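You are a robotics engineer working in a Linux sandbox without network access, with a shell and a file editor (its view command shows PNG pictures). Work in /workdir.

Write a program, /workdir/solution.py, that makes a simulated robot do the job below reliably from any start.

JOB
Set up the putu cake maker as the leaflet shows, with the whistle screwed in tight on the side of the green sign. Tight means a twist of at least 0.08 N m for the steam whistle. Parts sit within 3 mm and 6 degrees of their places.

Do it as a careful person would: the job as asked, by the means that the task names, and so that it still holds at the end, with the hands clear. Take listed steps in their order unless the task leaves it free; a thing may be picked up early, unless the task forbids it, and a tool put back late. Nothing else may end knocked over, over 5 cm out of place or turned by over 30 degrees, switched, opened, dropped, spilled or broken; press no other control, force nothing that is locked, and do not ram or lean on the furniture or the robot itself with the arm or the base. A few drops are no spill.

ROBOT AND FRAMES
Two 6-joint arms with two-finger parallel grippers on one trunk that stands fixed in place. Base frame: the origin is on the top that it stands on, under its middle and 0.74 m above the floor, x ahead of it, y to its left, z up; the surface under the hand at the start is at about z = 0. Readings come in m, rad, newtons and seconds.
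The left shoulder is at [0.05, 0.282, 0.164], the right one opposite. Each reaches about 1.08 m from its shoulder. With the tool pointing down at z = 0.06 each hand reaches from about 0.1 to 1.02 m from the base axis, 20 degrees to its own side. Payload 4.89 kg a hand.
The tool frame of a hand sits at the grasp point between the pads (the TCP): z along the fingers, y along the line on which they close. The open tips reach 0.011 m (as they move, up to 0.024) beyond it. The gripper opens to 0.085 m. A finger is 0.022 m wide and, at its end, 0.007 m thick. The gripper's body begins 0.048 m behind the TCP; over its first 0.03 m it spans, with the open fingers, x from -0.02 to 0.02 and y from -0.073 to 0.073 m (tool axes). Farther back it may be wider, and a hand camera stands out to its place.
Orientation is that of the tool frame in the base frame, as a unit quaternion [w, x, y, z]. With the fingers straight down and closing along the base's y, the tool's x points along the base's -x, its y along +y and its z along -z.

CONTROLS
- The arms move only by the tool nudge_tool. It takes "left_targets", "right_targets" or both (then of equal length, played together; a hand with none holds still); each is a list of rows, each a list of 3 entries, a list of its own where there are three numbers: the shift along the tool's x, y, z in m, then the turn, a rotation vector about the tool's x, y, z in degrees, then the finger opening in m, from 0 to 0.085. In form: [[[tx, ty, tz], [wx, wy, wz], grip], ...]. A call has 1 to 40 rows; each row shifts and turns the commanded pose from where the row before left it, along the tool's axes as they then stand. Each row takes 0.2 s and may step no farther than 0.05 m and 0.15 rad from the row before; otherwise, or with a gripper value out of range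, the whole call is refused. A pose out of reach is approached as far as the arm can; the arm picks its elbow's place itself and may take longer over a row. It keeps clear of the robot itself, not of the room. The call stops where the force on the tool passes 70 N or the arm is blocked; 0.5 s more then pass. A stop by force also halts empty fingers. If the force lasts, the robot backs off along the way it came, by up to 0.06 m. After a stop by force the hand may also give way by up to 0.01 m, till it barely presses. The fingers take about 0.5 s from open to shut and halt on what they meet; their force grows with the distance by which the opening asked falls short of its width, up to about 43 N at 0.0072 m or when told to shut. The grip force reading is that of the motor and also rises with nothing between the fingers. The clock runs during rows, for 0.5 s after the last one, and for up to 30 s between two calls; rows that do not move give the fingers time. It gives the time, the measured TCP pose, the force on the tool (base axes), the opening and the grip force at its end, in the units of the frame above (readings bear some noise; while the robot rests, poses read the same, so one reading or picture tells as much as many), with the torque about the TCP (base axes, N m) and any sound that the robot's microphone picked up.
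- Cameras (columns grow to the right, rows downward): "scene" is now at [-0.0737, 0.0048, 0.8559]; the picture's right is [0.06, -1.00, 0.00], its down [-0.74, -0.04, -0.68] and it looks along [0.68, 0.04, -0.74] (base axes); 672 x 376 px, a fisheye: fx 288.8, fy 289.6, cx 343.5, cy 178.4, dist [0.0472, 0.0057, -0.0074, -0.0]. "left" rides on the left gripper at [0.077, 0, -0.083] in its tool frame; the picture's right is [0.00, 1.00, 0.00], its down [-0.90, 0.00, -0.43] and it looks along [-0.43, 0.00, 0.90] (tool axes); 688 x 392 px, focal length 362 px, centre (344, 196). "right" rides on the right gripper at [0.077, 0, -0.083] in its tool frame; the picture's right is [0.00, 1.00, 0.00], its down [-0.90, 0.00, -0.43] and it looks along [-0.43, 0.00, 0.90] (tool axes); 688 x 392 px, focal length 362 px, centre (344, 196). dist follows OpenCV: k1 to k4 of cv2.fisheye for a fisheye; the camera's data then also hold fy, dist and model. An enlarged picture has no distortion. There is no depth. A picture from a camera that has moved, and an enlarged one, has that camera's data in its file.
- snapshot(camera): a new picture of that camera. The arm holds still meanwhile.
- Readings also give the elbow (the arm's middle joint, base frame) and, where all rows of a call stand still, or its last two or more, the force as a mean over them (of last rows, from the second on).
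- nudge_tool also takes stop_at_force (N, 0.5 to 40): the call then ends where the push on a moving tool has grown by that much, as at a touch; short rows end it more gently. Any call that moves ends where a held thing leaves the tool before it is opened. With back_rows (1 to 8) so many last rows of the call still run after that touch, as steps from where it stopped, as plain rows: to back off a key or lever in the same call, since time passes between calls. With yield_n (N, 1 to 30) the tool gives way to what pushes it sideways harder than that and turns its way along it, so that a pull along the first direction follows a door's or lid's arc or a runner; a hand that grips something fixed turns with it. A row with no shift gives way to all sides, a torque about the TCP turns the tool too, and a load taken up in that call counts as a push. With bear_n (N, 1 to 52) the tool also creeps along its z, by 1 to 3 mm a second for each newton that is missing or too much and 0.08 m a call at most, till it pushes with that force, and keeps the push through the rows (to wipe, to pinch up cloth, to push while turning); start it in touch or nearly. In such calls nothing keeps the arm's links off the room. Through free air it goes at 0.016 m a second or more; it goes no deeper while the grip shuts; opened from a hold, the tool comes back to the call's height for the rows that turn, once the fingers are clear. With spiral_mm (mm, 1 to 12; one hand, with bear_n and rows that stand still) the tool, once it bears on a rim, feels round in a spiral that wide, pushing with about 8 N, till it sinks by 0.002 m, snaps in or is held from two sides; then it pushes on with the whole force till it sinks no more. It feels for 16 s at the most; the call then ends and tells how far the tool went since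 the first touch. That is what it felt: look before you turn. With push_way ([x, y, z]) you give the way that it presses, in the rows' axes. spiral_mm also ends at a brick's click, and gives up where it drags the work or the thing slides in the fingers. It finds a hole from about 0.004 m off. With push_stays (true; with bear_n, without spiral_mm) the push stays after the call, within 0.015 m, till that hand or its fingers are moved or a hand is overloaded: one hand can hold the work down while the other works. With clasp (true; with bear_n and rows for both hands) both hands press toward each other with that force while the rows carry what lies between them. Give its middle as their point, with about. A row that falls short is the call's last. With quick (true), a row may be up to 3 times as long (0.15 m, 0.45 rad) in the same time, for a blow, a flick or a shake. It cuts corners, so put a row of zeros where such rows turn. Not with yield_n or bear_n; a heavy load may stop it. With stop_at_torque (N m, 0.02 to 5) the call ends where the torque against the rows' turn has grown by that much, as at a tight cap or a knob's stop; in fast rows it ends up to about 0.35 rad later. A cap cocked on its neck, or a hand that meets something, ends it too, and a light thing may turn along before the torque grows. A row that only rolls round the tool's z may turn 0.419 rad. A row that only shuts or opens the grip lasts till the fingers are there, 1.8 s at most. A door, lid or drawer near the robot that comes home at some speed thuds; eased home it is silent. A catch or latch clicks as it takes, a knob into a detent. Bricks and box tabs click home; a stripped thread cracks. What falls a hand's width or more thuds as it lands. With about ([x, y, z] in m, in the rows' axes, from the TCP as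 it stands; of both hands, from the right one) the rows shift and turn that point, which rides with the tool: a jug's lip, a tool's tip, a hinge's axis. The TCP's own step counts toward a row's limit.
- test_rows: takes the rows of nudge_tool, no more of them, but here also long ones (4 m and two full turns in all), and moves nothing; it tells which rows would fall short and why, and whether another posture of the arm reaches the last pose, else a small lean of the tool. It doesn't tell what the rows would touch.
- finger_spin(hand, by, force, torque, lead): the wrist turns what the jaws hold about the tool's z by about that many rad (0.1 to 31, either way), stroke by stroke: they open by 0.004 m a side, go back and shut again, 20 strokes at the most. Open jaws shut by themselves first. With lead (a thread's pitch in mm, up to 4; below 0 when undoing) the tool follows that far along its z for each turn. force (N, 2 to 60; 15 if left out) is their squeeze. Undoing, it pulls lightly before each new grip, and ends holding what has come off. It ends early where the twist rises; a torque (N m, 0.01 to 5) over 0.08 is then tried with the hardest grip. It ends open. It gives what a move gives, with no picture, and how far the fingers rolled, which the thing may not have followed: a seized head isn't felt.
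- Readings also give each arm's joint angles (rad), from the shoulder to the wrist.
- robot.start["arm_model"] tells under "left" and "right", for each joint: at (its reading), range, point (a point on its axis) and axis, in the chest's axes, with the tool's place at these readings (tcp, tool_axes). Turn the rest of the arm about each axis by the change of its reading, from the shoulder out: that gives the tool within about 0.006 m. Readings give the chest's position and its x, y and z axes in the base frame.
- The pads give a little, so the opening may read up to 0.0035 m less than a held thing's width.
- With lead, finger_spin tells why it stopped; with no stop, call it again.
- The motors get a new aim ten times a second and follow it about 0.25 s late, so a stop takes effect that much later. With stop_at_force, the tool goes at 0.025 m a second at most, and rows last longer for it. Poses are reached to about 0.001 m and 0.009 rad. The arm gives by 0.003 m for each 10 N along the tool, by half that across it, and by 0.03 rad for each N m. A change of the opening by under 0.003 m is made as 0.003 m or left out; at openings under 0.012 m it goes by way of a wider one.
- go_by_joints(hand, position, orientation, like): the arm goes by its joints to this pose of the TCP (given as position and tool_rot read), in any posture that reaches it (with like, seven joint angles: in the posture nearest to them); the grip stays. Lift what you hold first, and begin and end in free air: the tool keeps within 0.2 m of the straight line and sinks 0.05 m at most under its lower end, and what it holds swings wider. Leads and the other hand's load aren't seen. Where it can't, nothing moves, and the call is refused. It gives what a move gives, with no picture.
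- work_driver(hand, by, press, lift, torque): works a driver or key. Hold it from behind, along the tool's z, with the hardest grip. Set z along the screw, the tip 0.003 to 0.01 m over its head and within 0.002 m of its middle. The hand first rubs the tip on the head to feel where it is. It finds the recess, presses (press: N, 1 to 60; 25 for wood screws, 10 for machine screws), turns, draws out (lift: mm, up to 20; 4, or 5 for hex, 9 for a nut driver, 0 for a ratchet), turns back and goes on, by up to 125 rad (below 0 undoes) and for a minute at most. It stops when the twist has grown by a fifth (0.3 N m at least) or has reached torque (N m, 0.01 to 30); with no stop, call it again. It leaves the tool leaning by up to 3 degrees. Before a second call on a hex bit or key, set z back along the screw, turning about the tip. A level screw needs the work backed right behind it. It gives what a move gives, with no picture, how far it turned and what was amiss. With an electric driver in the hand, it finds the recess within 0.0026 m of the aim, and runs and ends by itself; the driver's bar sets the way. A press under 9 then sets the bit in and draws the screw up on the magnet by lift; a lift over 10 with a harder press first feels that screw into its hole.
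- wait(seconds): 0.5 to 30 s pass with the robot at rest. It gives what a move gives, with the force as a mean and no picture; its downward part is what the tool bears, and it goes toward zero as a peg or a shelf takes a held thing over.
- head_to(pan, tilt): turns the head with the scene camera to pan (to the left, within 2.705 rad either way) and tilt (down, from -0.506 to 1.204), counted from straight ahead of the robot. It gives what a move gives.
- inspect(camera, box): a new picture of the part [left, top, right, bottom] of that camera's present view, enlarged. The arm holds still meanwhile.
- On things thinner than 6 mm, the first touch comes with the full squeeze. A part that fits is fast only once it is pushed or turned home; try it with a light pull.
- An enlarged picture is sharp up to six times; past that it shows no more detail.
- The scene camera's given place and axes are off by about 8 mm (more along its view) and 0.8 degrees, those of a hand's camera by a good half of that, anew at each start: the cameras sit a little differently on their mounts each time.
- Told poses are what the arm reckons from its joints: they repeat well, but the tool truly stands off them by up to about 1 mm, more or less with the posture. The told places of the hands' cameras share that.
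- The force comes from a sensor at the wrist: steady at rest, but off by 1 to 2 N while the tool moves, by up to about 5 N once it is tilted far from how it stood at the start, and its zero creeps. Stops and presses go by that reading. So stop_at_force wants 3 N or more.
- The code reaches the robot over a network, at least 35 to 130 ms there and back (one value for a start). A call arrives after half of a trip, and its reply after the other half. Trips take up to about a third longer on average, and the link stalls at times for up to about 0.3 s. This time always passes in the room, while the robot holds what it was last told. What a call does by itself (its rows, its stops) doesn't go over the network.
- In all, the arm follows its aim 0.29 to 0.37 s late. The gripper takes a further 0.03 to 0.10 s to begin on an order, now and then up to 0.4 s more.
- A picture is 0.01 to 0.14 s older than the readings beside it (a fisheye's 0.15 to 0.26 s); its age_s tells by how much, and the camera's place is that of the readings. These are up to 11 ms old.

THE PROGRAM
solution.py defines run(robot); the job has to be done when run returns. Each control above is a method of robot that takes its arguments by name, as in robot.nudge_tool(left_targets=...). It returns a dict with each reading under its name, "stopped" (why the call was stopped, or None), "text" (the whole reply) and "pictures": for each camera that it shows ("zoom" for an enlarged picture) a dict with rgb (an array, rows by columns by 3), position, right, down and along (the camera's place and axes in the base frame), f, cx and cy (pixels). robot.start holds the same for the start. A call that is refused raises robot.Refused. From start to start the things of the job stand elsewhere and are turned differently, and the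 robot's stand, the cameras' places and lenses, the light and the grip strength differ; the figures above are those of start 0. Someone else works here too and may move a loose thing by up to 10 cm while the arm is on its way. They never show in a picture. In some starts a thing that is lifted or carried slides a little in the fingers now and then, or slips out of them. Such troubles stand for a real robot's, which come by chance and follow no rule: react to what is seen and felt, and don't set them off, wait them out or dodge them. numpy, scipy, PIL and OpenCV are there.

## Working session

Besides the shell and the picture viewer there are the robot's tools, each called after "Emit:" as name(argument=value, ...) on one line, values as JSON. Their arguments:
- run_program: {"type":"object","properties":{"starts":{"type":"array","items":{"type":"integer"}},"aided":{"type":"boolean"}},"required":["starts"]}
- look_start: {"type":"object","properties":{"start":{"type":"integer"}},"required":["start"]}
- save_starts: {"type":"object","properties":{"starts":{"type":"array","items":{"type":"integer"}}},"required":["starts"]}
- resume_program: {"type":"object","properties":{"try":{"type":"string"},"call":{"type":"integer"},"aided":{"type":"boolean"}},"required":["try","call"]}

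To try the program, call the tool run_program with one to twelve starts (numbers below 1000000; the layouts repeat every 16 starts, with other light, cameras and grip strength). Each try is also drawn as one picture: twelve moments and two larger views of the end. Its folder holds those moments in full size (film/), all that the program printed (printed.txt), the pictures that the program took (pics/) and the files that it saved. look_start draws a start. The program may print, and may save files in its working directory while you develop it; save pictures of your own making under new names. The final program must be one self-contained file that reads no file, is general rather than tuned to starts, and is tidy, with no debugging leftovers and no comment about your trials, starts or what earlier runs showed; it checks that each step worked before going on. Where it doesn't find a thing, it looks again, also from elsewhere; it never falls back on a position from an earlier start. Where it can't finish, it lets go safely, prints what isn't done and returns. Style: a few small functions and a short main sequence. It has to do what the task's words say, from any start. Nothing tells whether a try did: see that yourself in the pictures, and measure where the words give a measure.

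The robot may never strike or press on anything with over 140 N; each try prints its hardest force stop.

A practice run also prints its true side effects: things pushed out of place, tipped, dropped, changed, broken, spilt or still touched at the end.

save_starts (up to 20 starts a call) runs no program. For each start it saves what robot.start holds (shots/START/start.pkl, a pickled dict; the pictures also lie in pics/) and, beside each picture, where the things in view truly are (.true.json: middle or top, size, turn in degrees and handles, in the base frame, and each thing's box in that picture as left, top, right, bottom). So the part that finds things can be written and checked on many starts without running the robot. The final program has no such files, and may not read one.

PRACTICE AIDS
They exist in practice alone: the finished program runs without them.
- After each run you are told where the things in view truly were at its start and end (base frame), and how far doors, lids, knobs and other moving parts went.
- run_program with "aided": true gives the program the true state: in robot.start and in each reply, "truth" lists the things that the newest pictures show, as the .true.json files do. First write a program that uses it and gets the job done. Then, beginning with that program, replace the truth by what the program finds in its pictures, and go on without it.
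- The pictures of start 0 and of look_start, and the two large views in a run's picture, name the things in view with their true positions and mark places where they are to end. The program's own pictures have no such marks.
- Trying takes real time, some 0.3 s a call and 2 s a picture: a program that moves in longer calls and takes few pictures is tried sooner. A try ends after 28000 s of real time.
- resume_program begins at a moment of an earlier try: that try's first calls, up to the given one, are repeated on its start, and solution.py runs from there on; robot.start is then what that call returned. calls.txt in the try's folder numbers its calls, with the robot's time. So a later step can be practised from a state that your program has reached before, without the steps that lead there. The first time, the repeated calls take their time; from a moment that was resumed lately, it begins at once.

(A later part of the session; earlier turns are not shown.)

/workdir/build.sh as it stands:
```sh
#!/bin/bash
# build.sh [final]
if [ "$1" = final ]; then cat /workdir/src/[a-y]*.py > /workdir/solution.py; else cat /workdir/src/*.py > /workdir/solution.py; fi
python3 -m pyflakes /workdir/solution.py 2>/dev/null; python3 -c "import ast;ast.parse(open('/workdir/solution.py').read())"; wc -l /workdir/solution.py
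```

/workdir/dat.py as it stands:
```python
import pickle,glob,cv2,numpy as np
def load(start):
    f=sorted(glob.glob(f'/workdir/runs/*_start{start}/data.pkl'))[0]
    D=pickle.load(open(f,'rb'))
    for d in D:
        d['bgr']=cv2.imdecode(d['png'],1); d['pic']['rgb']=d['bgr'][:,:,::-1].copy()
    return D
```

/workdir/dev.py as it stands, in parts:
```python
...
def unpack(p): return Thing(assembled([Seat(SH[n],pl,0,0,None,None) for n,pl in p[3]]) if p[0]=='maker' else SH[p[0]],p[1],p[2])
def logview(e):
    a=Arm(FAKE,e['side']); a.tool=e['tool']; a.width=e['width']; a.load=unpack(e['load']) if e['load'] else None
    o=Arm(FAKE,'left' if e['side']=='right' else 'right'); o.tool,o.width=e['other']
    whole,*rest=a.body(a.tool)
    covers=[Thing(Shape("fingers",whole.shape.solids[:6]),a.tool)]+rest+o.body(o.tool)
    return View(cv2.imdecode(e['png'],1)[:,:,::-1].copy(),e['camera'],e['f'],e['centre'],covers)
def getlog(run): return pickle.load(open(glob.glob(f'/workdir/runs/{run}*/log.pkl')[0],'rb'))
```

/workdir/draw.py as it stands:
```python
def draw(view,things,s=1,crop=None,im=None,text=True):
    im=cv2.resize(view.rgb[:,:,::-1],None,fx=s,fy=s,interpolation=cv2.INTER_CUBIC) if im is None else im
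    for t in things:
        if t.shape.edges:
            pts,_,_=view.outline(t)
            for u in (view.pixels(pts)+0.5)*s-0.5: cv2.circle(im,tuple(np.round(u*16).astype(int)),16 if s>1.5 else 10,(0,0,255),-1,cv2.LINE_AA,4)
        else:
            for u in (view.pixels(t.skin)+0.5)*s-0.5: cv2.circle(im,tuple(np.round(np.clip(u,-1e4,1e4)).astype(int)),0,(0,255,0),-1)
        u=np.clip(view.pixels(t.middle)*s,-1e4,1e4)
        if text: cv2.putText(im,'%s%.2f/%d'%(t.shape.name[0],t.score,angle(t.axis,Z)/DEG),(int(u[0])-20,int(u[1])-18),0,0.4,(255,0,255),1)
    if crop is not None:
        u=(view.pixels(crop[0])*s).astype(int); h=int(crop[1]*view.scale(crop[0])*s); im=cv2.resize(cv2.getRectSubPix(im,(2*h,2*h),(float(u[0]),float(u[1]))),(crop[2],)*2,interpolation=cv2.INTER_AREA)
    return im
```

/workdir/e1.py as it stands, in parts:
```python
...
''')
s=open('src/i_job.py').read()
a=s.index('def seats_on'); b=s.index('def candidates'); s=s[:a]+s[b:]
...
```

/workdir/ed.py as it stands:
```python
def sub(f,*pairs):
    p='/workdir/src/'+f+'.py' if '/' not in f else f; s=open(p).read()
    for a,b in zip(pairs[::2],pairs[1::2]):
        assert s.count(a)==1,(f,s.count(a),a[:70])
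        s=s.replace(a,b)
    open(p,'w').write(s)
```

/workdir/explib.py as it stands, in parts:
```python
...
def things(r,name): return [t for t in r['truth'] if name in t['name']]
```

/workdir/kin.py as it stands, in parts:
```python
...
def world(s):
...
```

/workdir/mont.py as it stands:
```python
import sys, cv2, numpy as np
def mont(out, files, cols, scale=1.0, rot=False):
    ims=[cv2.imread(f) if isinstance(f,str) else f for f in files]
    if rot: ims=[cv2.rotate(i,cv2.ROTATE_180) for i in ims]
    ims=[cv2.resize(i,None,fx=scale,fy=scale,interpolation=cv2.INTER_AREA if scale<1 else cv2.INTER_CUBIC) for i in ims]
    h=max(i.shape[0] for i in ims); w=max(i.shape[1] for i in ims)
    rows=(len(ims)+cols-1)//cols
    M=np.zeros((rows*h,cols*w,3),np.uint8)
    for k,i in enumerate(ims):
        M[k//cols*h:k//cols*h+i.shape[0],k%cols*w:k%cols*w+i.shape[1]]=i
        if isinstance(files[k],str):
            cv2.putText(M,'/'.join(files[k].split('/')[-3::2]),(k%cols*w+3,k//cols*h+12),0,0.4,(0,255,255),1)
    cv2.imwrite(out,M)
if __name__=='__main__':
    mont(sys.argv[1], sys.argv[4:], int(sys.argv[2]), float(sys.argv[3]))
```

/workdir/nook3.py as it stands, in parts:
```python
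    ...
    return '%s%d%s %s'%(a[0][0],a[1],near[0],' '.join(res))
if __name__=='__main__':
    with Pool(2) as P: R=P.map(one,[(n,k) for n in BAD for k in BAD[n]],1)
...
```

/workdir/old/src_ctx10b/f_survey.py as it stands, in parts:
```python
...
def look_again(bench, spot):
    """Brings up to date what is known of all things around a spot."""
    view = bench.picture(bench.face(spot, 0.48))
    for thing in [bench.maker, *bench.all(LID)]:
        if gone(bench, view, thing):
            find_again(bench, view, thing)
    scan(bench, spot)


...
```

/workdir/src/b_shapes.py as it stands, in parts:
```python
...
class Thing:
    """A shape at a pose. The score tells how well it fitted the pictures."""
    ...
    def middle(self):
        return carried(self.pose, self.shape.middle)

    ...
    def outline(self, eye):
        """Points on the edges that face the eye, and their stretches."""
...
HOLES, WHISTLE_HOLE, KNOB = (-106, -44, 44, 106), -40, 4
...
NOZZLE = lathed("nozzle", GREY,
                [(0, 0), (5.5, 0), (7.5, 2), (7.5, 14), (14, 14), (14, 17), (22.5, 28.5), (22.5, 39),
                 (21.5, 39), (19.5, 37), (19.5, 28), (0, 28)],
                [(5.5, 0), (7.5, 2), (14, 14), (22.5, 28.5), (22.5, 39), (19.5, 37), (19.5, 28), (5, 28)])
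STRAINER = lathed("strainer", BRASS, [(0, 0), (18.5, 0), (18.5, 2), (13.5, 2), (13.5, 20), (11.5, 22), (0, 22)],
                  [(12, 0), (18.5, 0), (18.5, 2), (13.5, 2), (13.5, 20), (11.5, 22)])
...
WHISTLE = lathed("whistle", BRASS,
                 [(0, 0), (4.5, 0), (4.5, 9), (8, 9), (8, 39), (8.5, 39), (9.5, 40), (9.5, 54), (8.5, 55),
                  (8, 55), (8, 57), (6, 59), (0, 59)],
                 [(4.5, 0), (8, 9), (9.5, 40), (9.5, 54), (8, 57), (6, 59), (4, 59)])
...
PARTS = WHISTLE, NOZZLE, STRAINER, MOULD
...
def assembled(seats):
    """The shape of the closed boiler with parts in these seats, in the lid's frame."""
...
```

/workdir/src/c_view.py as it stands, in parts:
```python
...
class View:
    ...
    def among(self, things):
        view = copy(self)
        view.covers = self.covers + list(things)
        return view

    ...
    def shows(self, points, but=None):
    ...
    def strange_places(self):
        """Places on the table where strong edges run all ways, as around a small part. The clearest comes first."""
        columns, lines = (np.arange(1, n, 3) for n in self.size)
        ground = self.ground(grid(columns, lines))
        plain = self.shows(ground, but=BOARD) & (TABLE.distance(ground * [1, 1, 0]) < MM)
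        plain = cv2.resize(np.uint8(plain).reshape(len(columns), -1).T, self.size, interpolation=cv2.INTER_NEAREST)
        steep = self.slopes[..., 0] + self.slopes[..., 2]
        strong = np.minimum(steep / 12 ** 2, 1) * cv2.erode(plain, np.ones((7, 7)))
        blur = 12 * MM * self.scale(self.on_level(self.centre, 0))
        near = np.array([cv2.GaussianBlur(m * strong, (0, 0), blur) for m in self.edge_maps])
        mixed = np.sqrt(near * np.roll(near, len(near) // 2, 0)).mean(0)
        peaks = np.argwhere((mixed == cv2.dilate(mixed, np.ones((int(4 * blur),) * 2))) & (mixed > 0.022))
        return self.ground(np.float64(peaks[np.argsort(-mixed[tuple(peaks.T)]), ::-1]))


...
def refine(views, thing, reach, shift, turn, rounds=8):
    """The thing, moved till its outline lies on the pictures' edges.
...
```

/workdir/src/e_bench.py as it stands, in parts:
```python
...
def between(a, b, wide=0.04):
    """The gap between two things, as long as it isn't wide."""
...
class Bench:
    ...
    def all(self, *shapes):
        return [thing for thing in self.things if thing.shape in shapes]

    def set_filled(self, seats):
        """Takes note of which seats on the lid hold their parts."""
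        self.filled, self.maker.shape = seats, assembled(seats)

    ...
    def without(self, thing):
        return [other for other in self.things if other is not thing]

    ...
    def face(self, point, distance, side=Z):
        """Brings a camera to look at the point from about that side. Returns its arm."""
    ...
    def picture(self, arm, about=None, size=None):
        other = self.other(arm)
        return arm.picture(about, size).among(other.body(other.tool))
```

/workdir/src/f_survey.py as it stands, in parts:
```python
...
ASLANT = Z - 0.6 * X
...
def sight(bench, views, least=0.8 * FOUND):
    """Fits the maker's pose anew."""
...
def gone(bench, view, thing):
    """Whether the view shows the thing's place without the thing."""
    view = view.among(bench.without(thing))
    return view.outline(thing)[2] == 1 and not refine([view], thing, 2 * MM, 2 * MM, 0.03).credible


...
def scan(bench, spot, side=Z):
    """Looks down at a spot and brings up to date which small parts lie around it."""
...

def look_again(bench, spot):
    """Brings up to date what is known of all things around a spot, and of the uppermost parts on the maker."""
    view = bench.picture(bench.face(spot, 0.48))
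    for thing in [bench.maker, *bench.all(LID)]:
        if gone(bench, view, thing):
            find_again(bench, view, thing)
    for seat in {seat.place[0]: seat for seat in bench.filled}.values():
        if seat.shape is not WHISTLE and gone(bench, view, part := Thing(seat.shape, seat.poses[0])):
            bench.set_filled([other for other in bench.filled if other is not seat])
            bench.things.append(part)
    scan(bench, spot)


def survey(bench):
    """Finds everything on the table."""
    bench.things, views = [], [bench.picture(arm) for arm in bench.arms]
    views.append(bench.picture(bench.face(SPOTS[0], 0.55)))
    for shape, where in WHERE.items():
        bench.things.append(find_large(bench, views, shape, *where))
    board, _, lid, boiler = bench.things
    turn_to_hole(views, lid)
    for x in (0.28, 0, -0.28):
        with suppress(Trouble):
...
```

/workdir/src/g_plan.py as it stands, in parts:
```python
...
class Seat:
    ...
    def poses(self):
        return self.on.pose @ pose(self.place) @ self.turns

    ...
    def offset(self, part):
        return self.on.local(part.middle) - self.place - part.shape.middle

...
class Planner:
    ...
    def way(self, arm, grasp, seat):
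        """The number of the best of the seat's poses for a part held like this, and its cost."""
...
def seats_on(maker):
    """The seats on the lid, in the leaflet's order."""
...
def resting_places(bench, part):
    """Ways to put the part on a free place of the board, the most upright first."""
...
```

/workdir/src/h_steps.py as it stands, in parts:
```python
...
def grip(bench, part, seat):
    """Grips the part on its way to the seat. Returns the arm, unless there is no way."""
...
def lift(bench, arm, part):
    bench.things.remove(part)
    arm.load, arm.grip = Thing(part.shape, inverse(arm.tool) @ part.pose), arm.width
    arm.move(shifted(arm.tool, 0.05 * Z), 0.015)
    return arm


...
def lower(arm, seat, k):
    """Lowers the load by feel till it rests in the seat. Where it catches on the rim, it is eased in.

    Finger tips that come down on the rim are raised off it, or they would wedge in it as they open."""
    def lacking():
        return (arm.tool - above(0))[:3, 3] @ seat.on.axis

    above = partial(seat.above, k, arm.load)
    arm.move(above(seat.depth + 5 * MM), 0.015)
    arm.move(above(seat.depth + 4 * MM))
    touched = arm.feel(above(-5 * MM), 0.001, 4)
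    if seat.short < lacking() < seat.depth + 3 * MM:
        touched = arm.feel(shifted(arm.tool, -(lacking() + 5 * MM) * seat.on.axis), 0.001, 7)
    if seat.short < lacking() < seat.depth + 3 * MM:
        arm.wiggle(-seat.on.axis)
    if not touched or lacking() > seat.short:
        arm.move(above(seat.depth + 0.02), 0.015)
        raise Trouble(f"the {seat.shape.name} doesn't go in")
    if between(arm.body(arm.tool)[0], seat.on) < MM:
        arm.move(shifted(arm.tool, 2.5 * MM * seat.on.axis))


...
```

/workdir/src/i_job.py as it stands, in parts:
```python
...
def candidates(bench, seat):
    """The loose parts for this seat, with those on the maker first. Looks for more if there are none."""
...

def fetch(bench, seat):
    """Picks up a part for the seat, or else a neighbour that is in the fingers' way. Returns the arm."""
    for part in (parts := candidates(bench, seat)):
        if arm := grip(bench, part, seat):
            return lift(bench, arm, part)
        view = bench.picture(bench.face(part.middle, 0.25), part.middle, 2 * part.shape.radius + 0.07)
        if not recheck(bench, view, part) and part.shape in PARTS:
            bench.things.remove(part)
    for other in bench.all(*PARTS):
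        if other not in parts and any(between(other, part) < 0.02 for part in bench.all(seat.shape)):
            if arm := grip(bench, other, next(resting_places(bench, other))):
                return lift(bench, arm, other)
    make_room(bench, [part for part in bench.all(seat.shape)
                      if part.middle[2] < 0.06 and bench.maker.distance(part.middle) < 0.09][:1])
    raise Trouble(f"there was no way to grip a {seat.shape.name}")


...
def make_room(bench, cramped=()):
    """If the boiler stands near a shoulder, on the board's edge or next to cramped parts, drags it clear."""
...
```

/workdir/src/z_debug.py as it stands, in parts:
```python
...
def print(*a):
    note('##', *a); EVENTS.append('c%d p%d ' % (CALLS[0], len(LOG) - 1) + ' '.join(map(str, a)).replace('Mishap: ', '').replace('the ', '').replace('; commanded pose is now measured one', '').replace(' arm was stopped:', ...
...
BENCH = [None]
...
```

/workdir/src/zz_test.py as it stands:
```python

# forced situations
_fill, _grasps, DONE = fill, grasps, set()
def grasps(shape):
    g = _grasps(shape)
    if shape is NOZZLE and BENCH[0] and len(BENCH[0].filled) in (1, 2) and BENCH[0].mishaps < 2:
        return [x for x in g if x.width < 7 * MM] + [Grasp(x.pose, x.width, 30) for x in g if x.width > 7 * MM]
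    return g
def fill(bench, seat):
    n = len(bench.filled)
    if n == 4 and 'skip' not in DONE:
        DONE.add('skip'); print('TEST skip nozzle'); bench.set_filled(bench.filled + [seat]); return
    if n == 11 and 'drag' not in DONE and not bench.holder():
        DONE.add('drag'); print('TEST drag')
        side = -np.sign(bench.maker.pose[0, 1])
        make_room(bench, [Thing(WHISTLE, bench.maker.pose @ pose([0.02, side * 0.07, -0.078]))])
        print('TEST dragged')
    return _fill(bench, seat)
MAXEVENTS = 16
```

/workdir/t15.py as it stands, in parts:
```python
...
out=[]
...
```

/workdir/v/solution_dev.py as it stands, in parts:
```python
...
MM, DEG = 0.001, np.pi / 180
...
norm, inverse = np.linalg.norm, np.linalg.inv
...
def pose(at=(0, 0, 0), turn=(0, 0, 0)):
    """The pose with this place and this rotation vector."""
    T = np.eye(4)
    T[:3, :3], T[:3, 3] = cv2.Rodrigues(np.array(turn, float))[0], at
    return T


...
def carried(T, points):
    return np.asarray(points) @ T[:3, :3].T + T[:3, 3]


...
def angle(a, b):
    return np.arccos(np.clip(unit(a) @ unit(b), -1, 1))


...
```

```bash
cd /workdir && grep -vE "sight|identify" runs/043_start305/log.txt | awk '/fill nozzle/{n++} n>=1' | cut -c1-170 | awk '{c=substr($1,2)+0} c<160||c>262'
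```

```text
c117 t256 p34 ======== fill nozzle
c120 t260 p35 recheck True nozzle [372.6 -24.7  33.1] tilt 1 yaw -0.0 score 0.71 moved [-0.4 -0.2  1.3] 0.3 deg err [ 0.6  0.3 -0.9] (true tilt 0)
c123 t264 p35 reached right lean 1 grasp [  5.2 -19.3  54.2] slant 0 w 0.006
c125 t267 p35 took nozzle grip 5.5 -> 5.5
c128 t270 p36 load nozzle [ 294.6 -109.6  142.9] tilt 1 yaw -13.9 score 0.45 slid [-1.2  0.3  2.1] 1.1 deg err [ 1.6  0.4 -2.1] (true tilt 1)
c132 t277 p36    feel went [ 0.2 -0.5 -8.2] short of goal [ 0.6 -0.1 14.5] [0.0, 0.8, 1.0]
c133 t280 p36    feel went [ -0.3   0.  -12.4] short of goal [-0.3 -0.   2.1] [1.5, -0.5, 5.6]
c134 t282 p36 put raised the nozzle doesn't go in
c134 t282 p36 fill raised the nozzle doesn't go in
c134 t282 p36 ## Mishap: the nozzle doesn't go in.
c146 t295 p40 scanned [ 291. -131.    0.] mmmmnnnssss
c146 t295 p40 ======== fill nozzle
c149 t305 p41 recheck False nozzle [ 292.8 -109.8   95.6] tilt 0 yaw -88.7 score 0.04 moved [0. 0. 0.] 0.0 deg err [  -3.2 -120.8   63.6] (true tilt 0)
c149 t305 p41 sits False [1.4 0.2 0.4] 0.1 deg
c154 t315 p42 load nozzle [ 289.6 -111.3  144.8] tilt 1 yaw -13.7 score 0.50 slid [ 1.3 -0.8  0.3] 0.7 deg err [ 0.6  0.7 -0.2] (true tilt 2)
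c158 t324 p42    feel went [ -0.4   0.4 -18.6] short of goal [-0.2  0.3  4.1] [0.2, 1.0, 0.8]
c265 t496 p60 load strainer [ 296.7 -321.2  159. ] tilt 0 yaw 1.5 score 0.54 slid [-0.5 -0.4  0.9] 0.6 deg err [ 0.7 -0.2 -1. ] (true tilt 0)
c269 t505 p60    feel went [ -0.4   0.  -21.2] short of goal [ 0.1 -0.6 -0.8] [-0.8, 0.8, 0.8]
c270 t507 p60 put raised the strainer doesn't go in
c270 t507 p60 fill raised the strainer doesn't go in
c270 t507 p60 ## Mishap: the strainer doesn't go in.
c281 t533 p63 recheck False nozzle [ 297.3 -321.9   95.7] tilt 0 yaw -88.5 score 0.02 moved [0. 0. 0.] 0.0 deg err [  1.3 -61.9  -0.3] (true tilt 0)
c282 t533 p64 scanned [ 296. -321.    0.] mmmmnss
c282 t533 p64 ======== fill nozzle
c286 t550 p65 recheck False nozzle [ 297.3 -321.9   95.7] tilt 0 yaw -88.5 score 0.07 moved [0. 0. 0.] 0.0 deg err [  1.3 -61.9  -0.3] (true tilt 0)
c286 t550 p65 sits False [ 1.6 -0.1  0.3] 0.3 deg
c291 t563 p66 load strainer [394.5 109.3  57.1] tilt 0 yaw 0.1 score 0.50 slid [-0.1 -0.   0.2] 0.2 deg err [ 0.5  0.3 -0.9] (true tilt 1)
c295 t568 p66    feel went [-0.1  0.3 -4.7] short of goal [-0.4  0.6  4.3] [-0.9, 0.7, 1.1]
c297 t572 p66 put strainer REST [-340.   60.   12.] [-0.3  0.7 -0.7]
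c302 t592 p67 recheck True nozzle [441.5  19.6  27.2] tilt 61 yaw 90.1 score 0.62 moved [-1.   0.9 -0. ] 0.3 deg err [-0.5 -0.4  0.2] (true tilt 61)
c305 t596 p67 reached left lean 31 grasp [-5.5  0.  43.2] slant 30 w 0.045
c307 t599 p67 took nozzle grip 44.4 -> 44.1
c309 t602 p67    nudge_tool stopped: stopped in row 7 (left hand): the held thing left the tool; the commanded pose is now the measured one [0.0, 0.1, -0.2] [-0.03, 0.05,
c309 t602 p67 put raised the left arm was stopped: stopped in row 7 (left hand): the held thing left the tool; the commanded pose is now the measured one
c309 t602 p67 fill raised the left arm was stopped: stopped in row 7 (left hand): the held thing left the tool; the commanded pose is now the measured one
c309 t602 p67 ## Mishap: the left arm was stopped: stopped in row 7 (left hand): the held thing left the tool; the commanded pose is now the measured one.
c320 t619 p70 recheck True strainer [ 291.  -109.3  115.3] tilt 0 yaw -88.5 score 0.48 moved [-0.7  0.6  0.1] 0.5 deg err [-0.  -0.3  0.3] (true tilt 0)
c321 t619 p71 recheck True nozzle [ 290.9 -109.9   94.4] tilt 1 yaw -88.8 score 0.36 moved [-0.9 -0.  -1.1] 1.1 deg err [-0.1  0.1 -1.6] (true tilt 0)
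c322 t619 p72 scanned [431. -16.   0.] mmmmnnsss
c322 t619 p72 ======== fill nozzle
c325 t633 p73 recheck False nozzle [ 290.9 -109.9   94.4] tilt 1 yaw -88.8 score 0.28 moved [0. 0. 0.] 0.0 deg err [-0.1  0.1 -1.6] (true tilt 0)
c325 t633 p73 sits False [-0.9 -0.6 -0.5] 1.9 deg
c328 t658 p74 recheck True nozzle [415.5  61.4  27.2] tilt 61 yaw -180.0 score 0.72 moved [-0.8  0.8  0. ] 0.2 deg err [0.5 0.4 0.2] (true tilt 61)
c331 t663 p74 reached right lean 19 grasp [-7.5  2.  41.5] slant 45 w 0.045
c333 t667 p74 took nozzle grip 44.4 -> 44.4
c333 t667 p74 put nozzle  [-106.    0.  -14.] None
c336 t673 p75 load nozzle [ 455.6 -149.4   66.1] tilt 1 yaw 134.9 score 0.51 slid [-0.3  0.5  0.5] 1.2 deg err [-0.4  0.6 -0.9] (true tilt 1)
c340 t678 p75    feel went [-0.5  0.4 -5. ] short of goal [-0.1 -0.2  4.8] [-1.0, 0.3, 1.5]
c342 t681 p75 put nozzle REST [-80. 120.  12.] [ 0.1 -0.2 -0.2]
c345 t717 p76 recheck True nozzle [ 455.6 -149.8   31.3] tilt 1 yaw 134.9 score 0.62 moved [0.3 0.5 0. ] 0.6 deg err [ 0.6  0.2 -0.7] (true tilt 0)
c348 t721 p76 reached right lean 1 grasp [ 0.   0.  44.7] slant 0 w 0.045
c350 t725 p76 took nozzle grip 44.7 -> 44.7
c350 t725 p76 put nozzle  [-106.    0.  -14.] None
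c353 t729 p77 load nozzle [ 455.4 -150.4   65.6] tilt 1 yaw 90.4 score 0.51 slid [ 0.3 -0.5  0.3] 1.1 deg err [ 0.4  0.6 -0.4] (true tilt 1)
c357 t734 p77    feel went [ 0.5 -0.7 -4.7] short of goal [ 0.  -0.   4.7] [0.1, 0.5, 0.7]
c359 t737 p77 put nozzle REST [-80. 120.  12.] [ 0.2 -0.2 -0.3]
c362 t771 p78 recheck True nozzle [ 454.8 -149.4   31.2] tilt 1 yaw 89.9 score 0.61 moved [-0.7  0.9  0.1] 1.1 deg err [ 0.8  0.6 -0.8] (true tilt 0)
c365 t775 p78 reached right lean 1 grasp [-0.   0.  44.7] slant 0 w 0.045
c367 t778 p78 took nozzle grip 44.4 -> 44.4
c367 t778 p78 put nozzle  [-106.    0.  -14.] None
c370 t783 p79 load nozzle [ 455.4 -150.4   66.1] tilt 0 yaw 30.0 score 0.51 slid [-0.  -0.1  0.4] 0.6 deg err [ 0.4 -0.4 -0.9] (true tilt 1)
c374 t788 p79    feel went [ 0.6 -0.1 -4.3] short of goal [ 0.3 -0.2  4.5] [0.3, 0.9, 0.7]
c376 t791 p79 put nozzle REST [-80. 120.  12.] [ 0.2 -0.3 -0.5]
c379 t825 p80 recheck True nozzle [ 454.3 -150.6   31. ] tilt 1 yaw 30.0 score 0.72 moved [-1.3 -0.7  0.1] 0.6 deg err [ 0.3 -0.6 -1. ] (true tilt 0)
c382 t829 p80 reached right lean 1 grasp [ 0.   0.  44.7] slant 0 w 0.045
c384 t832 p80 took nozzle grip 44.7 -> 44.7
c384 t832 p80 put nozzle  [-106.    0.  -14.] None
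c387 t837 p81 load nozzle [ 455.9 -149.1   67.3] tilt 1 yaw 89.6 score 0.52 slid [0.  0.8 0.1] 0.9 deg err [ 0.9 -0.1 -0.7] (true tilt 1)
c391 t842 p81    feel went [ 0.5  0.1 -4. ] short of goal [0.6 0.5 4.8] [0.2, 0.9, 1.0]
c393 t845 p81 put nozzle REST [-80. 120.  12.] [ 0.6  0.4 -0.2]
c396 t878 p82 recheck True nozzle [ 455.2 -150.    31. ] tilt 1 yaw 90.1 score 0.71 moved [-0.7 -0.9 -0.2] 0.6 deg err [ 0.2 -0.  -1. ] (true tilt 0)
c399 t883 p82 reached right lean 1 grasp [ 0.   0.  44.7] slant 0 w 0.045
c401 t886 p82 took nozzle grip 44.4 -> 44.4
c401 t886 p82 put nozzle  [-106.    0.  -14.] None
c404 t891 p83 load nozzle [ 455.5 -149.2   67. ] tilt 0 yaw 149.7 score 0.50 slid [-0.   0.7  0.1] 0.6 deg err [ 0.5 -0.2 -1. ] (true tilt 1)
c408 t896 p83    feel went [-0.2  0.2 -4.4] short of goal [-0.3 -0.2  4.7] [0.1, 0.5, 0.5]
c410 t899 p83 put nozzle REST [-80. 120.  12.] [-0.4 -0.1 -0.3]
c413 t932 p84 recheck True nozzle [ 454.3 -150.    31.2] tilt 1 yaw 149.9 score 0.59 moved [-0.4  0.2  0.1] 0.7 deg err [ 0.3  0.  -0.8] (true tilt 0)
c416 t936 p84 reached right lean 1 grasp [ 0.   0.  44.7] slant 0 w 0.045
c418 t940 p84 took nozzle grip 44.7 -> 44.7
c418 t940 p84 put nozzle  [-106.    0.  -14.] None
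c421 t943 p85 load nozzle [ 455.4 -150.1   66.7] tilt 1 yaw 135.1 score 0.47 slid [-0.3  0.1  0.3] 0.4 deg err [ 0.4 -0.1 -0.3] (true tilt 1)
c425 t948 p85    feel went [-0.5  0.1 -4.7] short of goal [-0.2  0.4  4.8] [0.5, 1.1, 0.3]
c427 t951 p85 put nozzle REST [-80. 120.  12.] [-0.4  0.4 -0.2]
c427 t951 p85 fill raised no arm gets the nozzle to its place
c427 t951 p85 ## Mishap: no arm gets the nozzle to its place.
c436 t961 p88 recheck True strainer [ 297.1 -260.   115. ] tilt 1 yaw -88.5 score 0.51 moved [ 1.4 -0.2 -0.2] 0.9 deg err [0.1 0.  0. ] (true tilt 0)
c437 t961 p89 recheck False nozzle [ 294.4 -259.3   95.5] tilt 0 yaw -89.0 score 0.33 moved [0. 0. 0.] 0.0 deg err [-1.6  0.7 -0.5] (true tilt 0)
c438 t961 p90 scanned [ 454. -150.    0.] mmmmnsss
c438 t961 p90 ======== fill nozzle
c441 t971 p91 recheck False nozzle [ 291.8 -109.4   94.9] tilt 0 yaw -89.0 score 0.19 moved [0. 0. 0.] 0.0 deg err [ 0.8  0.6 -1.1] (true tilt 0)
c441 t971 p91 sits False [-0.3  0.2  0.2] 0.2 deg
c444 t1004 p92 recheck True nozzle [ 454.  -149.4   31. ] tilt 0 yaw 134.6 score 0.69 moved [-0.8 -0.1 -0.3] 0.5 deg err [ 0.  -0.4 -1. ] (true tilt 0)
c447 t1008 p92 reached right lean 1 grasp [ 0.  -0.  44.7] slant 0 w 0.045
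c449 t1012 p92 took nozzle grip 44.7 -> 44.7
c449 t1012 p92 put nozzle  [-106.    0.  -14.] None
c452 t1016 p93 load nozzle [ 456.  -129.8   66.9] tilt 1 yaw 179.7 score 0.50 slid [-0.4  0.2 -0.1] 0.4 deg err [ 1.   0.2 -0.1] (true tilt 1)
c456 t1021 p93    feel went [ 0.4  0.1 -4. ] short of goal [ 0.1 -0.1  4.7] [0.4, 1.0, 0.9]
c458 t1024 p93 put nozzle REST [-100.  120.   12.] [ 0.3 -0.1 -0.3]
c461 t1056 p94 recheck True nozzle [ 455.  -130.1   31.2] tilt 0 yaw -179.9 score 0.65 moved [-0.4 -0.1 -0. ] 0.1 deg err [-0.  -0.1 -0.8] (true tilt 0)
c464 t1060 p94 reached right lean 0 grasp [ 0.  -0.  44.7] slant 0 w 0.045
c466 t1064 p94 took nozzle grip 44.7 -> 44.7
c466 t1064 p94 put nozzle  [-106.    0.  -14.] None
c469 t1067 p95 load nozzle [ 455.4 -130.4   66.1] tilt 1 yaw -179.9 score 0.50 slid [-0.3 -0.3  0.1] 0.6 deg err [ 0.4  0.6 -0.9] (true tilt 0)
c473 t1072 p95    feel went [ 0.2  0.2 -4.6] short of goal [0.3 0.1 4.6] [0.5, 0.7, 0.4]
c475 t1075 p95 put nozzle REST [-100.  120.   12.] [ 0.3  0.  -0.4]
c478 t1110 p96 recheck True nozzle [ 454.4 -130.6   30.9] tilt 1 yaw 179.7 score 0.68 moved [-1.2 -1.  -0.2] 0.8 deg err [-0.6 -0.6 -1.1] (true tilt 0)
c481 t1114 p96 reached right lean 1 grasp [-0.  -0.  44.7] slant 0 w 0.045
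c483 t1117 p96 took nozzle grip 44.7 -> 44.7
c483 t1117 p96 put nozzle  [-106.    0.  -14.] None
c486 t1122 p97 load nozzle [ 454.6 -128.2   65.7] tilt 1 yaw -89.9 score 0.49 slid [0.1 0.4 0.1] 0.5 deg err [ 0.6 -0.2 -0.3] (true tilt 1)
c490 t1127 p97    feel went [-0.2  0.  -5.2] short of goal [ 0.1 -0.   4.6] [-0.1, 0.6, 0.4]
c492 t1130 p97 put nozzle REST [-100.  120.   12.] [ 0.1  0.1 -0.4]
c495 t1164 p98 recheck True nozzle [ 454.6 -130.3   31. ] tilt 1 yaw -89.9 score 0.72 moved [-0.8 -0.6 -0. ] 0.9 deg err [ 0.6 -0.3 -1. ] (true tilt 0)
c498 t1168 p98 reached right lean 1 grasp [-0.  -0.  44.7] slant 0 w 0.045
c500 t1172 p98    nudge_tool stopped: stopped in row 5 (right hand): the held thing left the tool; the commanded pose is now the measured one [0.2, 0.9, 0.0] [-0.13, 0.0,
c500 t1172 p98 lift raised the right arm was stopped: stopped in row 5 (right hand): the held thing left the tool; the commanded pose is now the measured one
c500 t1172 p98 fill raised the right arm was stopped: stopped in row 5 (right hand): the held thing left the tool; the commanded pose is now the measured one
c500 t1172 p98 ## Mishap: the right arm was stopped: stopped in row 5 (right hand): the held thing left the tool; the commanded pose is now the measured one.
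c509 t1180 p101 scanned [ 455. -130.    0.] mmmmnsss
c509 t1180 p101 ======== fill nozzle
c512 t1188 p102 recheck False nozzle [ 292.1 -109.6   94.7] tilt 1 yaw -88.7 score 0.18 moved [0. 0. 0.] 0.0 deg err [ 1.1  0.4 -1.3] (true tilt 0)
c512 t1188 p102 sits False [ 0.  -0.  -0.1] 0.1 deg
c515 t1222 p103 recheck True nozzle [ 453.1 -131.6   31.1] tilt 1 yaw 0.0 score 0.70 moved [ 1.3 -1.1 -1.2] 2.7 deg err [ 0.1 -0.6 -0.9] (true tilt 0)
c518 t1226 p103 reached right lean 1 grasp [-0.   0.  44.7] slant 0 w 0.045
c520 t1230 p103 took nozzle grip 44.1 -> 44.1
c520 t1230 p103 put nozzle  [-106.    0.  -14.] None
c523 t1235 p104 load nozzle [296.4 110.9  67.2] tilt 1 yaw 59.9 score 0.54 slid [0.  0.2 0.1] 0.6 deg err [ 0.4 -0.1 -0.8] (true tilt 1)
c527 t1240 p104    feel went [-0.1  0.2 -3.6] short of goal [-0.2  0.4  4.9] [-0.2, 0.6, 0.7]
c529 t1243 p104 put nozzle REST [-340.  -40.   12.] [-0.2  0.5 -0.1]
c529 t1243 p104 ## Not done, since dev limit. Still to be fitted: nozzle, nozzle, nozzle, strainer, strainer, strainer, mould, mould, mould, mould.
```

```bash
cd /workdir && export OMP_NUM_THREADS=1 && python - <<'EOF'
from ed import sub
sub('src/f_survey.py','''    """Brings up to date what is known of all things around a spot, and of the uppermost parts on the maker."""''','''    """Brings up to date what is known of all things around a spot."""''',
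'''    for seat in {seat.place[0]: seat for seat in bench.filled}.values():
        if seat.shape is not WHISTLE and gone(bench, view, part := Thing(seat.shape, seat.poses[0])):
            bench.set_filled([other for other in bench.filled if other is not seat])
            bench.things.append(part)
    scan(bench, spot)
''','''    scan(bench, spot)


def take_stock(bench):
    """If more parts of a kind lie loose than seats are empty, looks which seat has lost its part."""
    for seat in bench.filled[::-1]:
        if sum(each.shape is seat.shape for each in bench.things + bench.filled) > len(HOLES):
            part = Thing(seat.shape, seat.poses[0])
            view = bench.picture(bench.face(part.middle, 0.25, ASLANT), part.middle, 0.14)
            if refine([view.among(bench.things)], part, 2 * MM, 2 * MM, 0.03).score < 0.12 < view.among(bench.things).outline(part)[2]:
                bench.set_filled([other for other in bench.filled if other is not seat])
''')
EOF
cat > t54.py <<'EOF'
# scores of seated parts (uppermost and covered) and of phantom parts in empty seats, in close logged views
from dev import *
import collections
from multiprocessing import Pool
def one(r):
    L=getlog(r); out=[]
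    for i,e in enumerate(L):
        ms=[p for p in e['fits'] if p[0]=='maker']
        if not ms or e['load'] or not e['size'] or i%2: continue
        m=unpack(ms[-1]); v=logview(e); filled=[(n,round(pl[0]*1e3)) for n,pl in ms[-1][3]]
        others=[unpack(p) for p in e['things'] if p[0]!='maker']
        v=v.among(others+[m])
        for s in seats_on(m)[1:]:
            part=Thing(s.shape,s.poses[0]); key=(s.shape.name,round(s.place[0]*1e3))
            there=any(norm(np.subtract(t['centre'],part.middle))<0.006 and s.shape.name in t['name'] for t in e['truth'] or [])
            below={'nozzle':None,'strainer':'nozzle','mould':'strainer'}[s.shape.name]
            if key not in filled and (there or (below and (below,key[1]) not in filled) or any(norm(s.offset(o))<.03 for o in others)): continue
            en=v.outline(part)[2]
            if en<1 or not v.shows(part.middle[None]+0.04*Z)[0]: continue
            above={'nozzle':'strainer','strainer':'mould','mould':None}[s.shape.name]
            out.append(((s.shape.name,key in filled,(above,key[1]) in filled),round(refine([v],part,2*MM,2*MM,0.03).score,2),r,i))
    return out
if __name__=='__main__':
    runs=[p.split('/')[-1] for p in glob.glob('runs/041_*')+glob.glob('runs/043_*')]
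    with Pool(2) as P: R=sum(P.map(one,runs,1),[])
    D=collections.defaultdict(list)
    for k,s,r,i in R: D[k].append((s,r[9:],i))
    for k in sorted(D):
        v=sorted(D[k]); s=np.array([x[0] for x in v]); print(k,len(v),np.percentile(s,[0,5,50,95,100]).round(2),v[:3] if k[1] else v[-3:])
EOF
time python t54.py | sed 's/np.float64//g'
```

```text
('mould', False, False) 26 [0.   0.   0.03 0.05 0.05] [((0.04), '307', 72), ((0.05), '1059', 70), ((0.05), '301', 78)]
('mould', True, False) 34 [0.1  0.45 0.55 0.62 0.63] [((0.1), '215', 76), ((0.45), '1020', 80), ((0.45), '1059', 76)]
('nozzle', False, False) 56 [0.   0.   0.01 0.03 0.04] [((0.03), '307', 30), ((0.03), '307', 38), ((0.04), '1039', 34)]
('nozzle', True, False) 66 [0.   0.   0.46 0.67 0.74] [((0.0), '1011', 48), ((0.0), '1059', 52), ((0.0), '302', 58)]
('nozzle', True, True) 68 [0.   0.   0.04 0.43 0.62] [((0.0), '1011', 60), ((0.0), '1011', 66), ((0.0), '1011', 72)]
('strainer', False, False) 31 [0. 0. 0. 0. 0.] [((0.0), '305', 58), ((0.0), '307', 44), ((0.0), '307', 50)]
('strainer', True, False) 41 [0.07 0.24 0.47 0.57 0.59] [((0.07), '302', 76), ((0.22), '1045', 70), ((0.24), '215', 66)]
real	0m12.955s
user	0m23.866s
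sys	0m0.442s
```

```bash
cd /workdir && export OMP_NUM_THREADS=1 && python - <<'EOF'
from ed import sub
sub('./t54.py','''        v=v.among(others+[m])
''','''        v0=v
''','''            en=v.outline(part)[2]
''','''            v=v0.among(others+[Thing(assembled([x for x in seats_on(m) if x.shape is WHISTLE or ((k:=(x.shape.name,round(x.place[0]*1e3))) in filled and k!=key)]),m.pose)])
            en=v.outline(part)[2]
''',' or i%2','')
EOF
time python t54.py | sed 's/np.float64//g'
```

```text
('mould', False, False) 47 [0.   0.   0.02 0.05 0.07] [((0.05), '305', 55), ((0.06), '1059', 67), ((0.07), '1039', 67)]
('mould', True, False) 71 [0.31 0.44 0.56 0.66 0.77] [((0.31), '215', 77), ((0.33), '215', 76), ((0.39), '1020', 91)]
('nozzle', False, False) 113 [0.   0.   0.01 0.03 0.09] [((0.03), '307', 38), ((0.04), '1039', 34), ((0.09), '302', 49)]
('nozzle', True, False) 128 [0.   0.05 0.45 0.68 0.74] [((0.0), '302', 73), ((0.0), '305', 58), ((0.01), '301', 57)]
('nozzle', True, True) 144 [0.   0.   0.14 0.35 0.59] [((0.0), '1011', 60), ((0.0), '1020', 74), ((0.0), '1020', 77)]
('strainer', False, False) 57 [0.   0.   0.   0.   0.02] [((0.0), '307', 50), ((0.0), '307', 63), ((0.02), '301', 43)]
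('strainer', True, False) 70 [0.2  0.29 0.46 0.56 0.6 ] [((0.2), '1039', 71), ((0.22), '1045', 70), ((0.25), '1077', 65)]
real	0m25.188s
user	0m47.647s
sys	0m0.426s
```

```bash
cd /workdir && export OMP_NUM_THREADS=1 && python - <<'EOF'
from ed import sub
sub('./t54.py','''            if en<1 or not v.shows(part.middle[None]+0.04*Z)[0]: continue
''','''            if not v.shows(carried(part.pose,[0,0,0.001])[None]*1+part.shape.middle*2+0.0*Z)[0] or en<1: continue
            if not v.shows(part.middle[None])[0]: continue
''')
EOF
time python t54.py | sed 's/np.float64//g'; python - <<'EOF'
from dev import *
print(NOZZLE.middle,STRAINER.middle)
EOF
```

```text
('mould', False, False) 51 [0.   0.   0.02 0.05 0.07] [((0.05), '305', 55), ((0.06), '1059', 67), ((0.07), '1039', 67)]
('mould', True, False) 75 [0.3  0.38 0.55 0.65 0.77] [((0.3), '1054', 98), ((0.31), '215', 77), ((0.33), '215', 76)]
('nozzle', False, False) 169 [0.   0.   0.01 0.03 0.09] [((0.03), '307', 38), ((0.04), '1039', 34), ((0.09), '302', 49)]
('nozzle', True, False) 75 [0.   0.28 0.6  0.71 0.74] [((0.0), '305', 58), ((0.01), '301', 57), ((0.01), '307', 50)]
('strainer', False, False) 72 [0.   0.   0.   0.   0.02] [((0.0), '307', 63), ((0.01), '1054', 74), ((0.02), '301', 43)]
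('strainer', True, False) 87 [0.1  0.25 0.46 0.56 0.6 ] [((0.1), '302', 69), ((0.14), '302', 69), ((0.2), '1039', 71)]
[8.87096102e-05 0.00000000e+00 1.95000000e-02] [ 2.46763761e-05 -4.93198265e-05  1.10000000e-02]
real	0m21.939s
user	0m41.519s
sys	0m0.371s
```

```bash
cd /workdir && export OMP_NUM_THREADS=1 && python - <<'EOF'
from ed import sub
sub('src/f_survey.py','''            part = Thing(seat.shape, seat.poses[0])
            view = bench.picture(bench.face(part.middle, 0.25, ASLANT), part.middle, 0.14)
            if refine([view.among(bench.things)], part, 2 * MM, 2 * MM, 0.03).score < 0.12 < view.among(bench.things).outline(part)[2]:
                bench.set_filled([other for other in bench.filled if other is not seat])
''','''            place = carried(seat.poses[0], seat.shape.middle)
            view = bench.picture(bench.face(place, 0.25, ASLANT), place, 0.15)
            sight(bench, [view])
            part, rest = Thing(seat.shape, seat.poses[0]), [other for other in bench.filled if other is not seat]
            view = view.among(bench.without(bench.maker) + [Thing(assembled(rest), bench.maker.pose)])
            if view.shows(part.middle[None]).all() and refine([view], part, 2 * MM, 2 * MM, 0.03).score < 0.1:
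                bench.set_filled(rest)
''')
sub('src/i_job.py','''        look_again(bench, spot)
''','''        look_again(bench, spot)
        take_stock(bench)
''','''def fetch(bench, seat):
    """Picks up a part for the seat, or else a neighbour that is in the fingers' way. Returns the arm."""
    for part in (parts := candidates(bench, seat)):
''','''def take_neighbour(bench, things, gap):
    """Picks up a part of another kind that is this near to one of the things. Returns the arm, if it did."""
    for part in bench.all(*PARTS):
        if any(part.shape is not thing.shape and between(part, thing) < gap for thing in things):
            if arm := grip(bench, part, next(resting_places(bench, part))):
                return lift(bench, arm, part)
    return None


def fetch(bench, seat):
    """Picks up a part for the seat, or else one that is in its way. Returns the arm."""
    if arm := take_neighbour(bench, [Thing(seat.shape, seat.poses[0])], 5 * MM):
        return arm
    for part in candidates(bench, seat):
''','''    for other in bench.all(*PARTS):
        if other not in parts and any(between(other, part) < 0.02 for part in bench.all(seat.shape)):
            if arm := grip(bench, other, next(resting_places(bench, other))):
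                return lift(bench, arm, other)
''','''    if arm := take_neighbour(bench, bench.all(seat.shape), 0.02):
        return arm
''')
sub('src/h_steps.py','-(lacking() + 5 * MM) * seat.on.axis','-(lacking() + 7 * MM) * seat.on.axis')
EOF
awk 'length>120{print FILENAME": "FNR}' src/[a-y]*.py; ./build.sh final; (python kin.py 0 1 2 3 4 5 6 7 > k0.txt & python kin.py 8 9 10 11 12 13 14 15 > k1.txt; wait); cat k0.txt k1.txt | cut -c1-330
```

```text
1636 /workdir/solution.py
0 bR(0/0)>0 lR(4/4)>0 wR(0/14)>14>0 nL(0/0)>0 nL(0/0)>0 nR(0/0)>0 nL(0/0)>0 sL(0/0)>0 sL(0/0)>0 sL(0/0)>0 sR(39/12)>30 mR(0/0)>0 mR(0/29)>29 mR(0/0)>0 mR(0/0)>0 cpu 25 sim 390
1 bR(0/0)>0 lR(0/0)>0 wR(0/14)>14>0 nR(0/0)>0 nR(0/0)>0 nR(0/0)>0 nR(60/31)>29 sR(0/0)>0 sR(0/0)>0 sR(0/0)>0 sR(0/0)>0 mR(0/0)>0 mR(0/14)>14 mR(0/0)>0 mR(0/0)>0 cpu 31 sim 357
2 lR(0/0)>0 wR(0/14)>14>0 nR(0/0)>0 nR(0/0)>0 nL(0/0)>0 nL(0/0)>0 sR(0/0)>0 sL(0/0)>0 sL(0/0)>0 sR(0/0)>0 mR(0/29)>29 mR(0/0)>0 mR(0/0)>0 mR(89/60)>29 cpu 30 sim 376
3 lR(0/0)>0 wR(0/14)>14>0 nL(0/0)>0 nR(0/0)>0 nL(0/0)>0 nR(60/31)>29 sL(0/0)>0 sL(0/14)>15 sL(0/0)>0 sL(0/0)>0 mR(0/0)>0 mR(0/0)>0 mR(0/14)>14 mR(0/0)>0 cpu 28 sim 379
4 bR(4/4)>0 lR(0/0)>0 wR(0/14)>14>0 nR(0/0)>0 nR(0/0)>0 nL(0/0)>0 nR(60/32)>30 sR(0/0)>0 sR(0/0)>0 sL(0/0)>0 sL(0/0)>0 mR(0/29)>29 mR(0/0)>0 mR(0/0)>0 mR(0/0)>0 cpu 30 sim 377
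5 bR(0/0)>0 lR(0/0)>0 wR(0/14)>14>0 nL(0/0)>0 nR(5/5)>0 nR(0/0)>0 nL(0/0)>0 sL(0/0)>0 sL(0/0)>0 sR(0/0)>0 sL(0/0)>0 mR(0/14)>14 mR(0/0)>0 mR(0/14)>14 mR(0/14)>14 cpu 23 sim 386
6 lR(4/4)>0 wR(0/14)>14>0 nR(0/0)>0 nR(0/0)>0 nR(0/0)>0 nR(0/0)>0 sL(0/0)>0 sR(0/0)>0 sL(0/0)>0 sL(0/0)>0 mR(0/14)>14 mR(0/0)>0 mR(0/14)>14 mR(0/0)>0 cpu 26 sim 369
7 lR(0/0)>0 wR(0/14)>14>0 nR(0/0)>0 nL(0/0)>0 nL(0/0)>0 nR(0/14)>15 sL(0/0)>0 sL(0/0)>0 sL(0/0)>0 [there was no way to grip a strainer.] mR(0/29)>29 mR(0/0)>0 mR(0/0)>0 mR(0/0)>0 cpu 33 sim 366
8 lR(0/0)>0 wR(0/14)>14>0 nL(0/0)>0 nL(0/14)>14 nL(0/0)>0 nL(0/0)>0 sL(0/0)>0 sL(0/14)>14 sL(0/0)>0 sL(0/0)>0 mR(0/0)>0 mR(0/14)>14 mR(0/14)>14 mR(0/0)>0 cpu 21 sim 359
9 lR(0/0)>0 wR(0/14)>14>0 nL(0/0)>0 nL(0/0)>0 nL(0/14)>14 nL(0/0)>0 sL(0/29)>29 sL(0/0)>0 sL(0/0)>0 sL(0/0)>0 mR(0/0)>0 mR(0/0)>0 mR(0/29)>29 mR(0/14)>14 cpu 20 sim 371
10 bR(0/0)>0 lR(0/0)>0 wR(0/14)>14>0 nR(0/0)>0 nR(5/5)>0 nR(0/0)>0 nL(0/0)>0 sL(0/0)>0 sL(0/0)>0 sR(0/0)>0 sR(0/0)>0 mR(0/0)>0 mR(0/14)>14 mR(0/0)>0 mR(0/0)>0 cpu 30 sim 373
11 lR(0/0)>0 wR(0/14)>14>0 nL(0/0)>0 nL(0/0)>0 nL(0/0)>0 nR(0/0)>0 sL(0/0)>0 sL(0/0)>0 sL(0/0)>0 sL(0/0)>0 mR(0/29)>29 mR(0/0)>0 mR(0/0)>0 mR(0/0)>0 cpu 23 sim 364
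12 bR(0/0)>0 lR(0/0)>0 wR(0/14)>14>0 nL(0/0)>0 nL(0/14)>14 nL(0/0)>0 nL(0/0)>0 sR(0/0)>0 sL(0/0)>0 sL(0/0)>0 sL(0/14)>14 mR(0/14)>14 mR(0/0)>0 mR(0/0)>0 mR(0/0)>0 cpu 25 sim 397
13 lR(0/0)>0 wR(0/14)>14>0 nL(0/0)>0 nL(0/14)>14 nL(0/0)>0 nL(61/16)>44 sL(0/0)>0 sL(0/0)>0 sL(0/14)>14 sL(0/0)>0 mR(0/14)>14 mR(0/0)>0 mR(0/14)>14 mR(90/45)>44 cpu 32 sim 372
14 bR(3/3)>0 lR(0/0)>0 wR(0/14)>14>0 nR(0/0)>0 nR(0/14)>14 nR(48/33)>14 nL(60/17)>45 sR(0/0)>0 sL(0/14)>15 sL(0/0)>0 sL(0/0)>0 mR(0/29)>29 mR(0/0)>0 mR(0/0)>0 mR(0/14)>14 cpu 38 sim 398
15 bR(0/0)>0 lR(3/3)>0 wR(0/14)>14>0 nR(0/0)>0 nL(0/0)>0 nL(0/0)>0 nR(60/31)>30 sR(0/0)>0 sL(0/0)>0 sL(0/0)>0 sL(30/26)>29 mR(0/0)>0 mR(0/29)>30 mR(0/0)>0 mR(0/0)>0 cpu 32 sim 388
```

```bash
cd /workdir && export OMP_NUM_THREADS=1 && python - <<'EOF'
from kin import *
W=world(7)
for t in W:
    if t.shape is STRAINER: print((t.middle*1e3).round(),round(angle(t.axis,Z)/DEG),sorted((round(between(t,o)*1e3),o.shape.name) for o in W if o is not t)[:3])
EOF
python - <<'EOF'
from ed import sub
sub('src/zz_test.py','''        make_room(bench, [Thing(WHISTLE, bench.maker.pose @ pose([0.02, side * 0.07, -0.078]))])
''','''        ghost = Thing(WHISTLE, bench.maker.pose @ pose([0.02, side * 0.07, -0.078])); bench.things.append(ghost)
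        try: make_room(bench, [ghost])
        finally: bench.things.remove(ghost)
''','len(BENCH[0].filled) in (1, 2) and','len(BENCH[0].filled) in (1,) and', "n == 11 and", "n == 10 and")
EOF
./build.sh
```

```text
[240. 159.  23.] 0 [(0, 'board'), (40, 'boiler'), (40, 'leaflet')]
[338. 257.  23.] 0 [(0, 'board'), (40, 'boiler'), (40, 'leaflet')]
[402.  64.  23.] 0 [(-14, 'board'), (39, 'nozzle'), (40, 'boiler')]
[469. 273.  23.] 0 [(0, 'board'), (40, 'boiler'), (40, 'leaflet')]
1761 /workdir/solution.py
```

```bash
cd /workdir && cat >> src/zz_test.py <<'EOF'
DROPS, MAXDROPS, MAXTIME = {'nozzle': 0.15, 'strainer': 0.15, 'mould': 0.1}, 2, 3300
EOF
./build.sh
```

```text
1762 /workdir/solution.py
```

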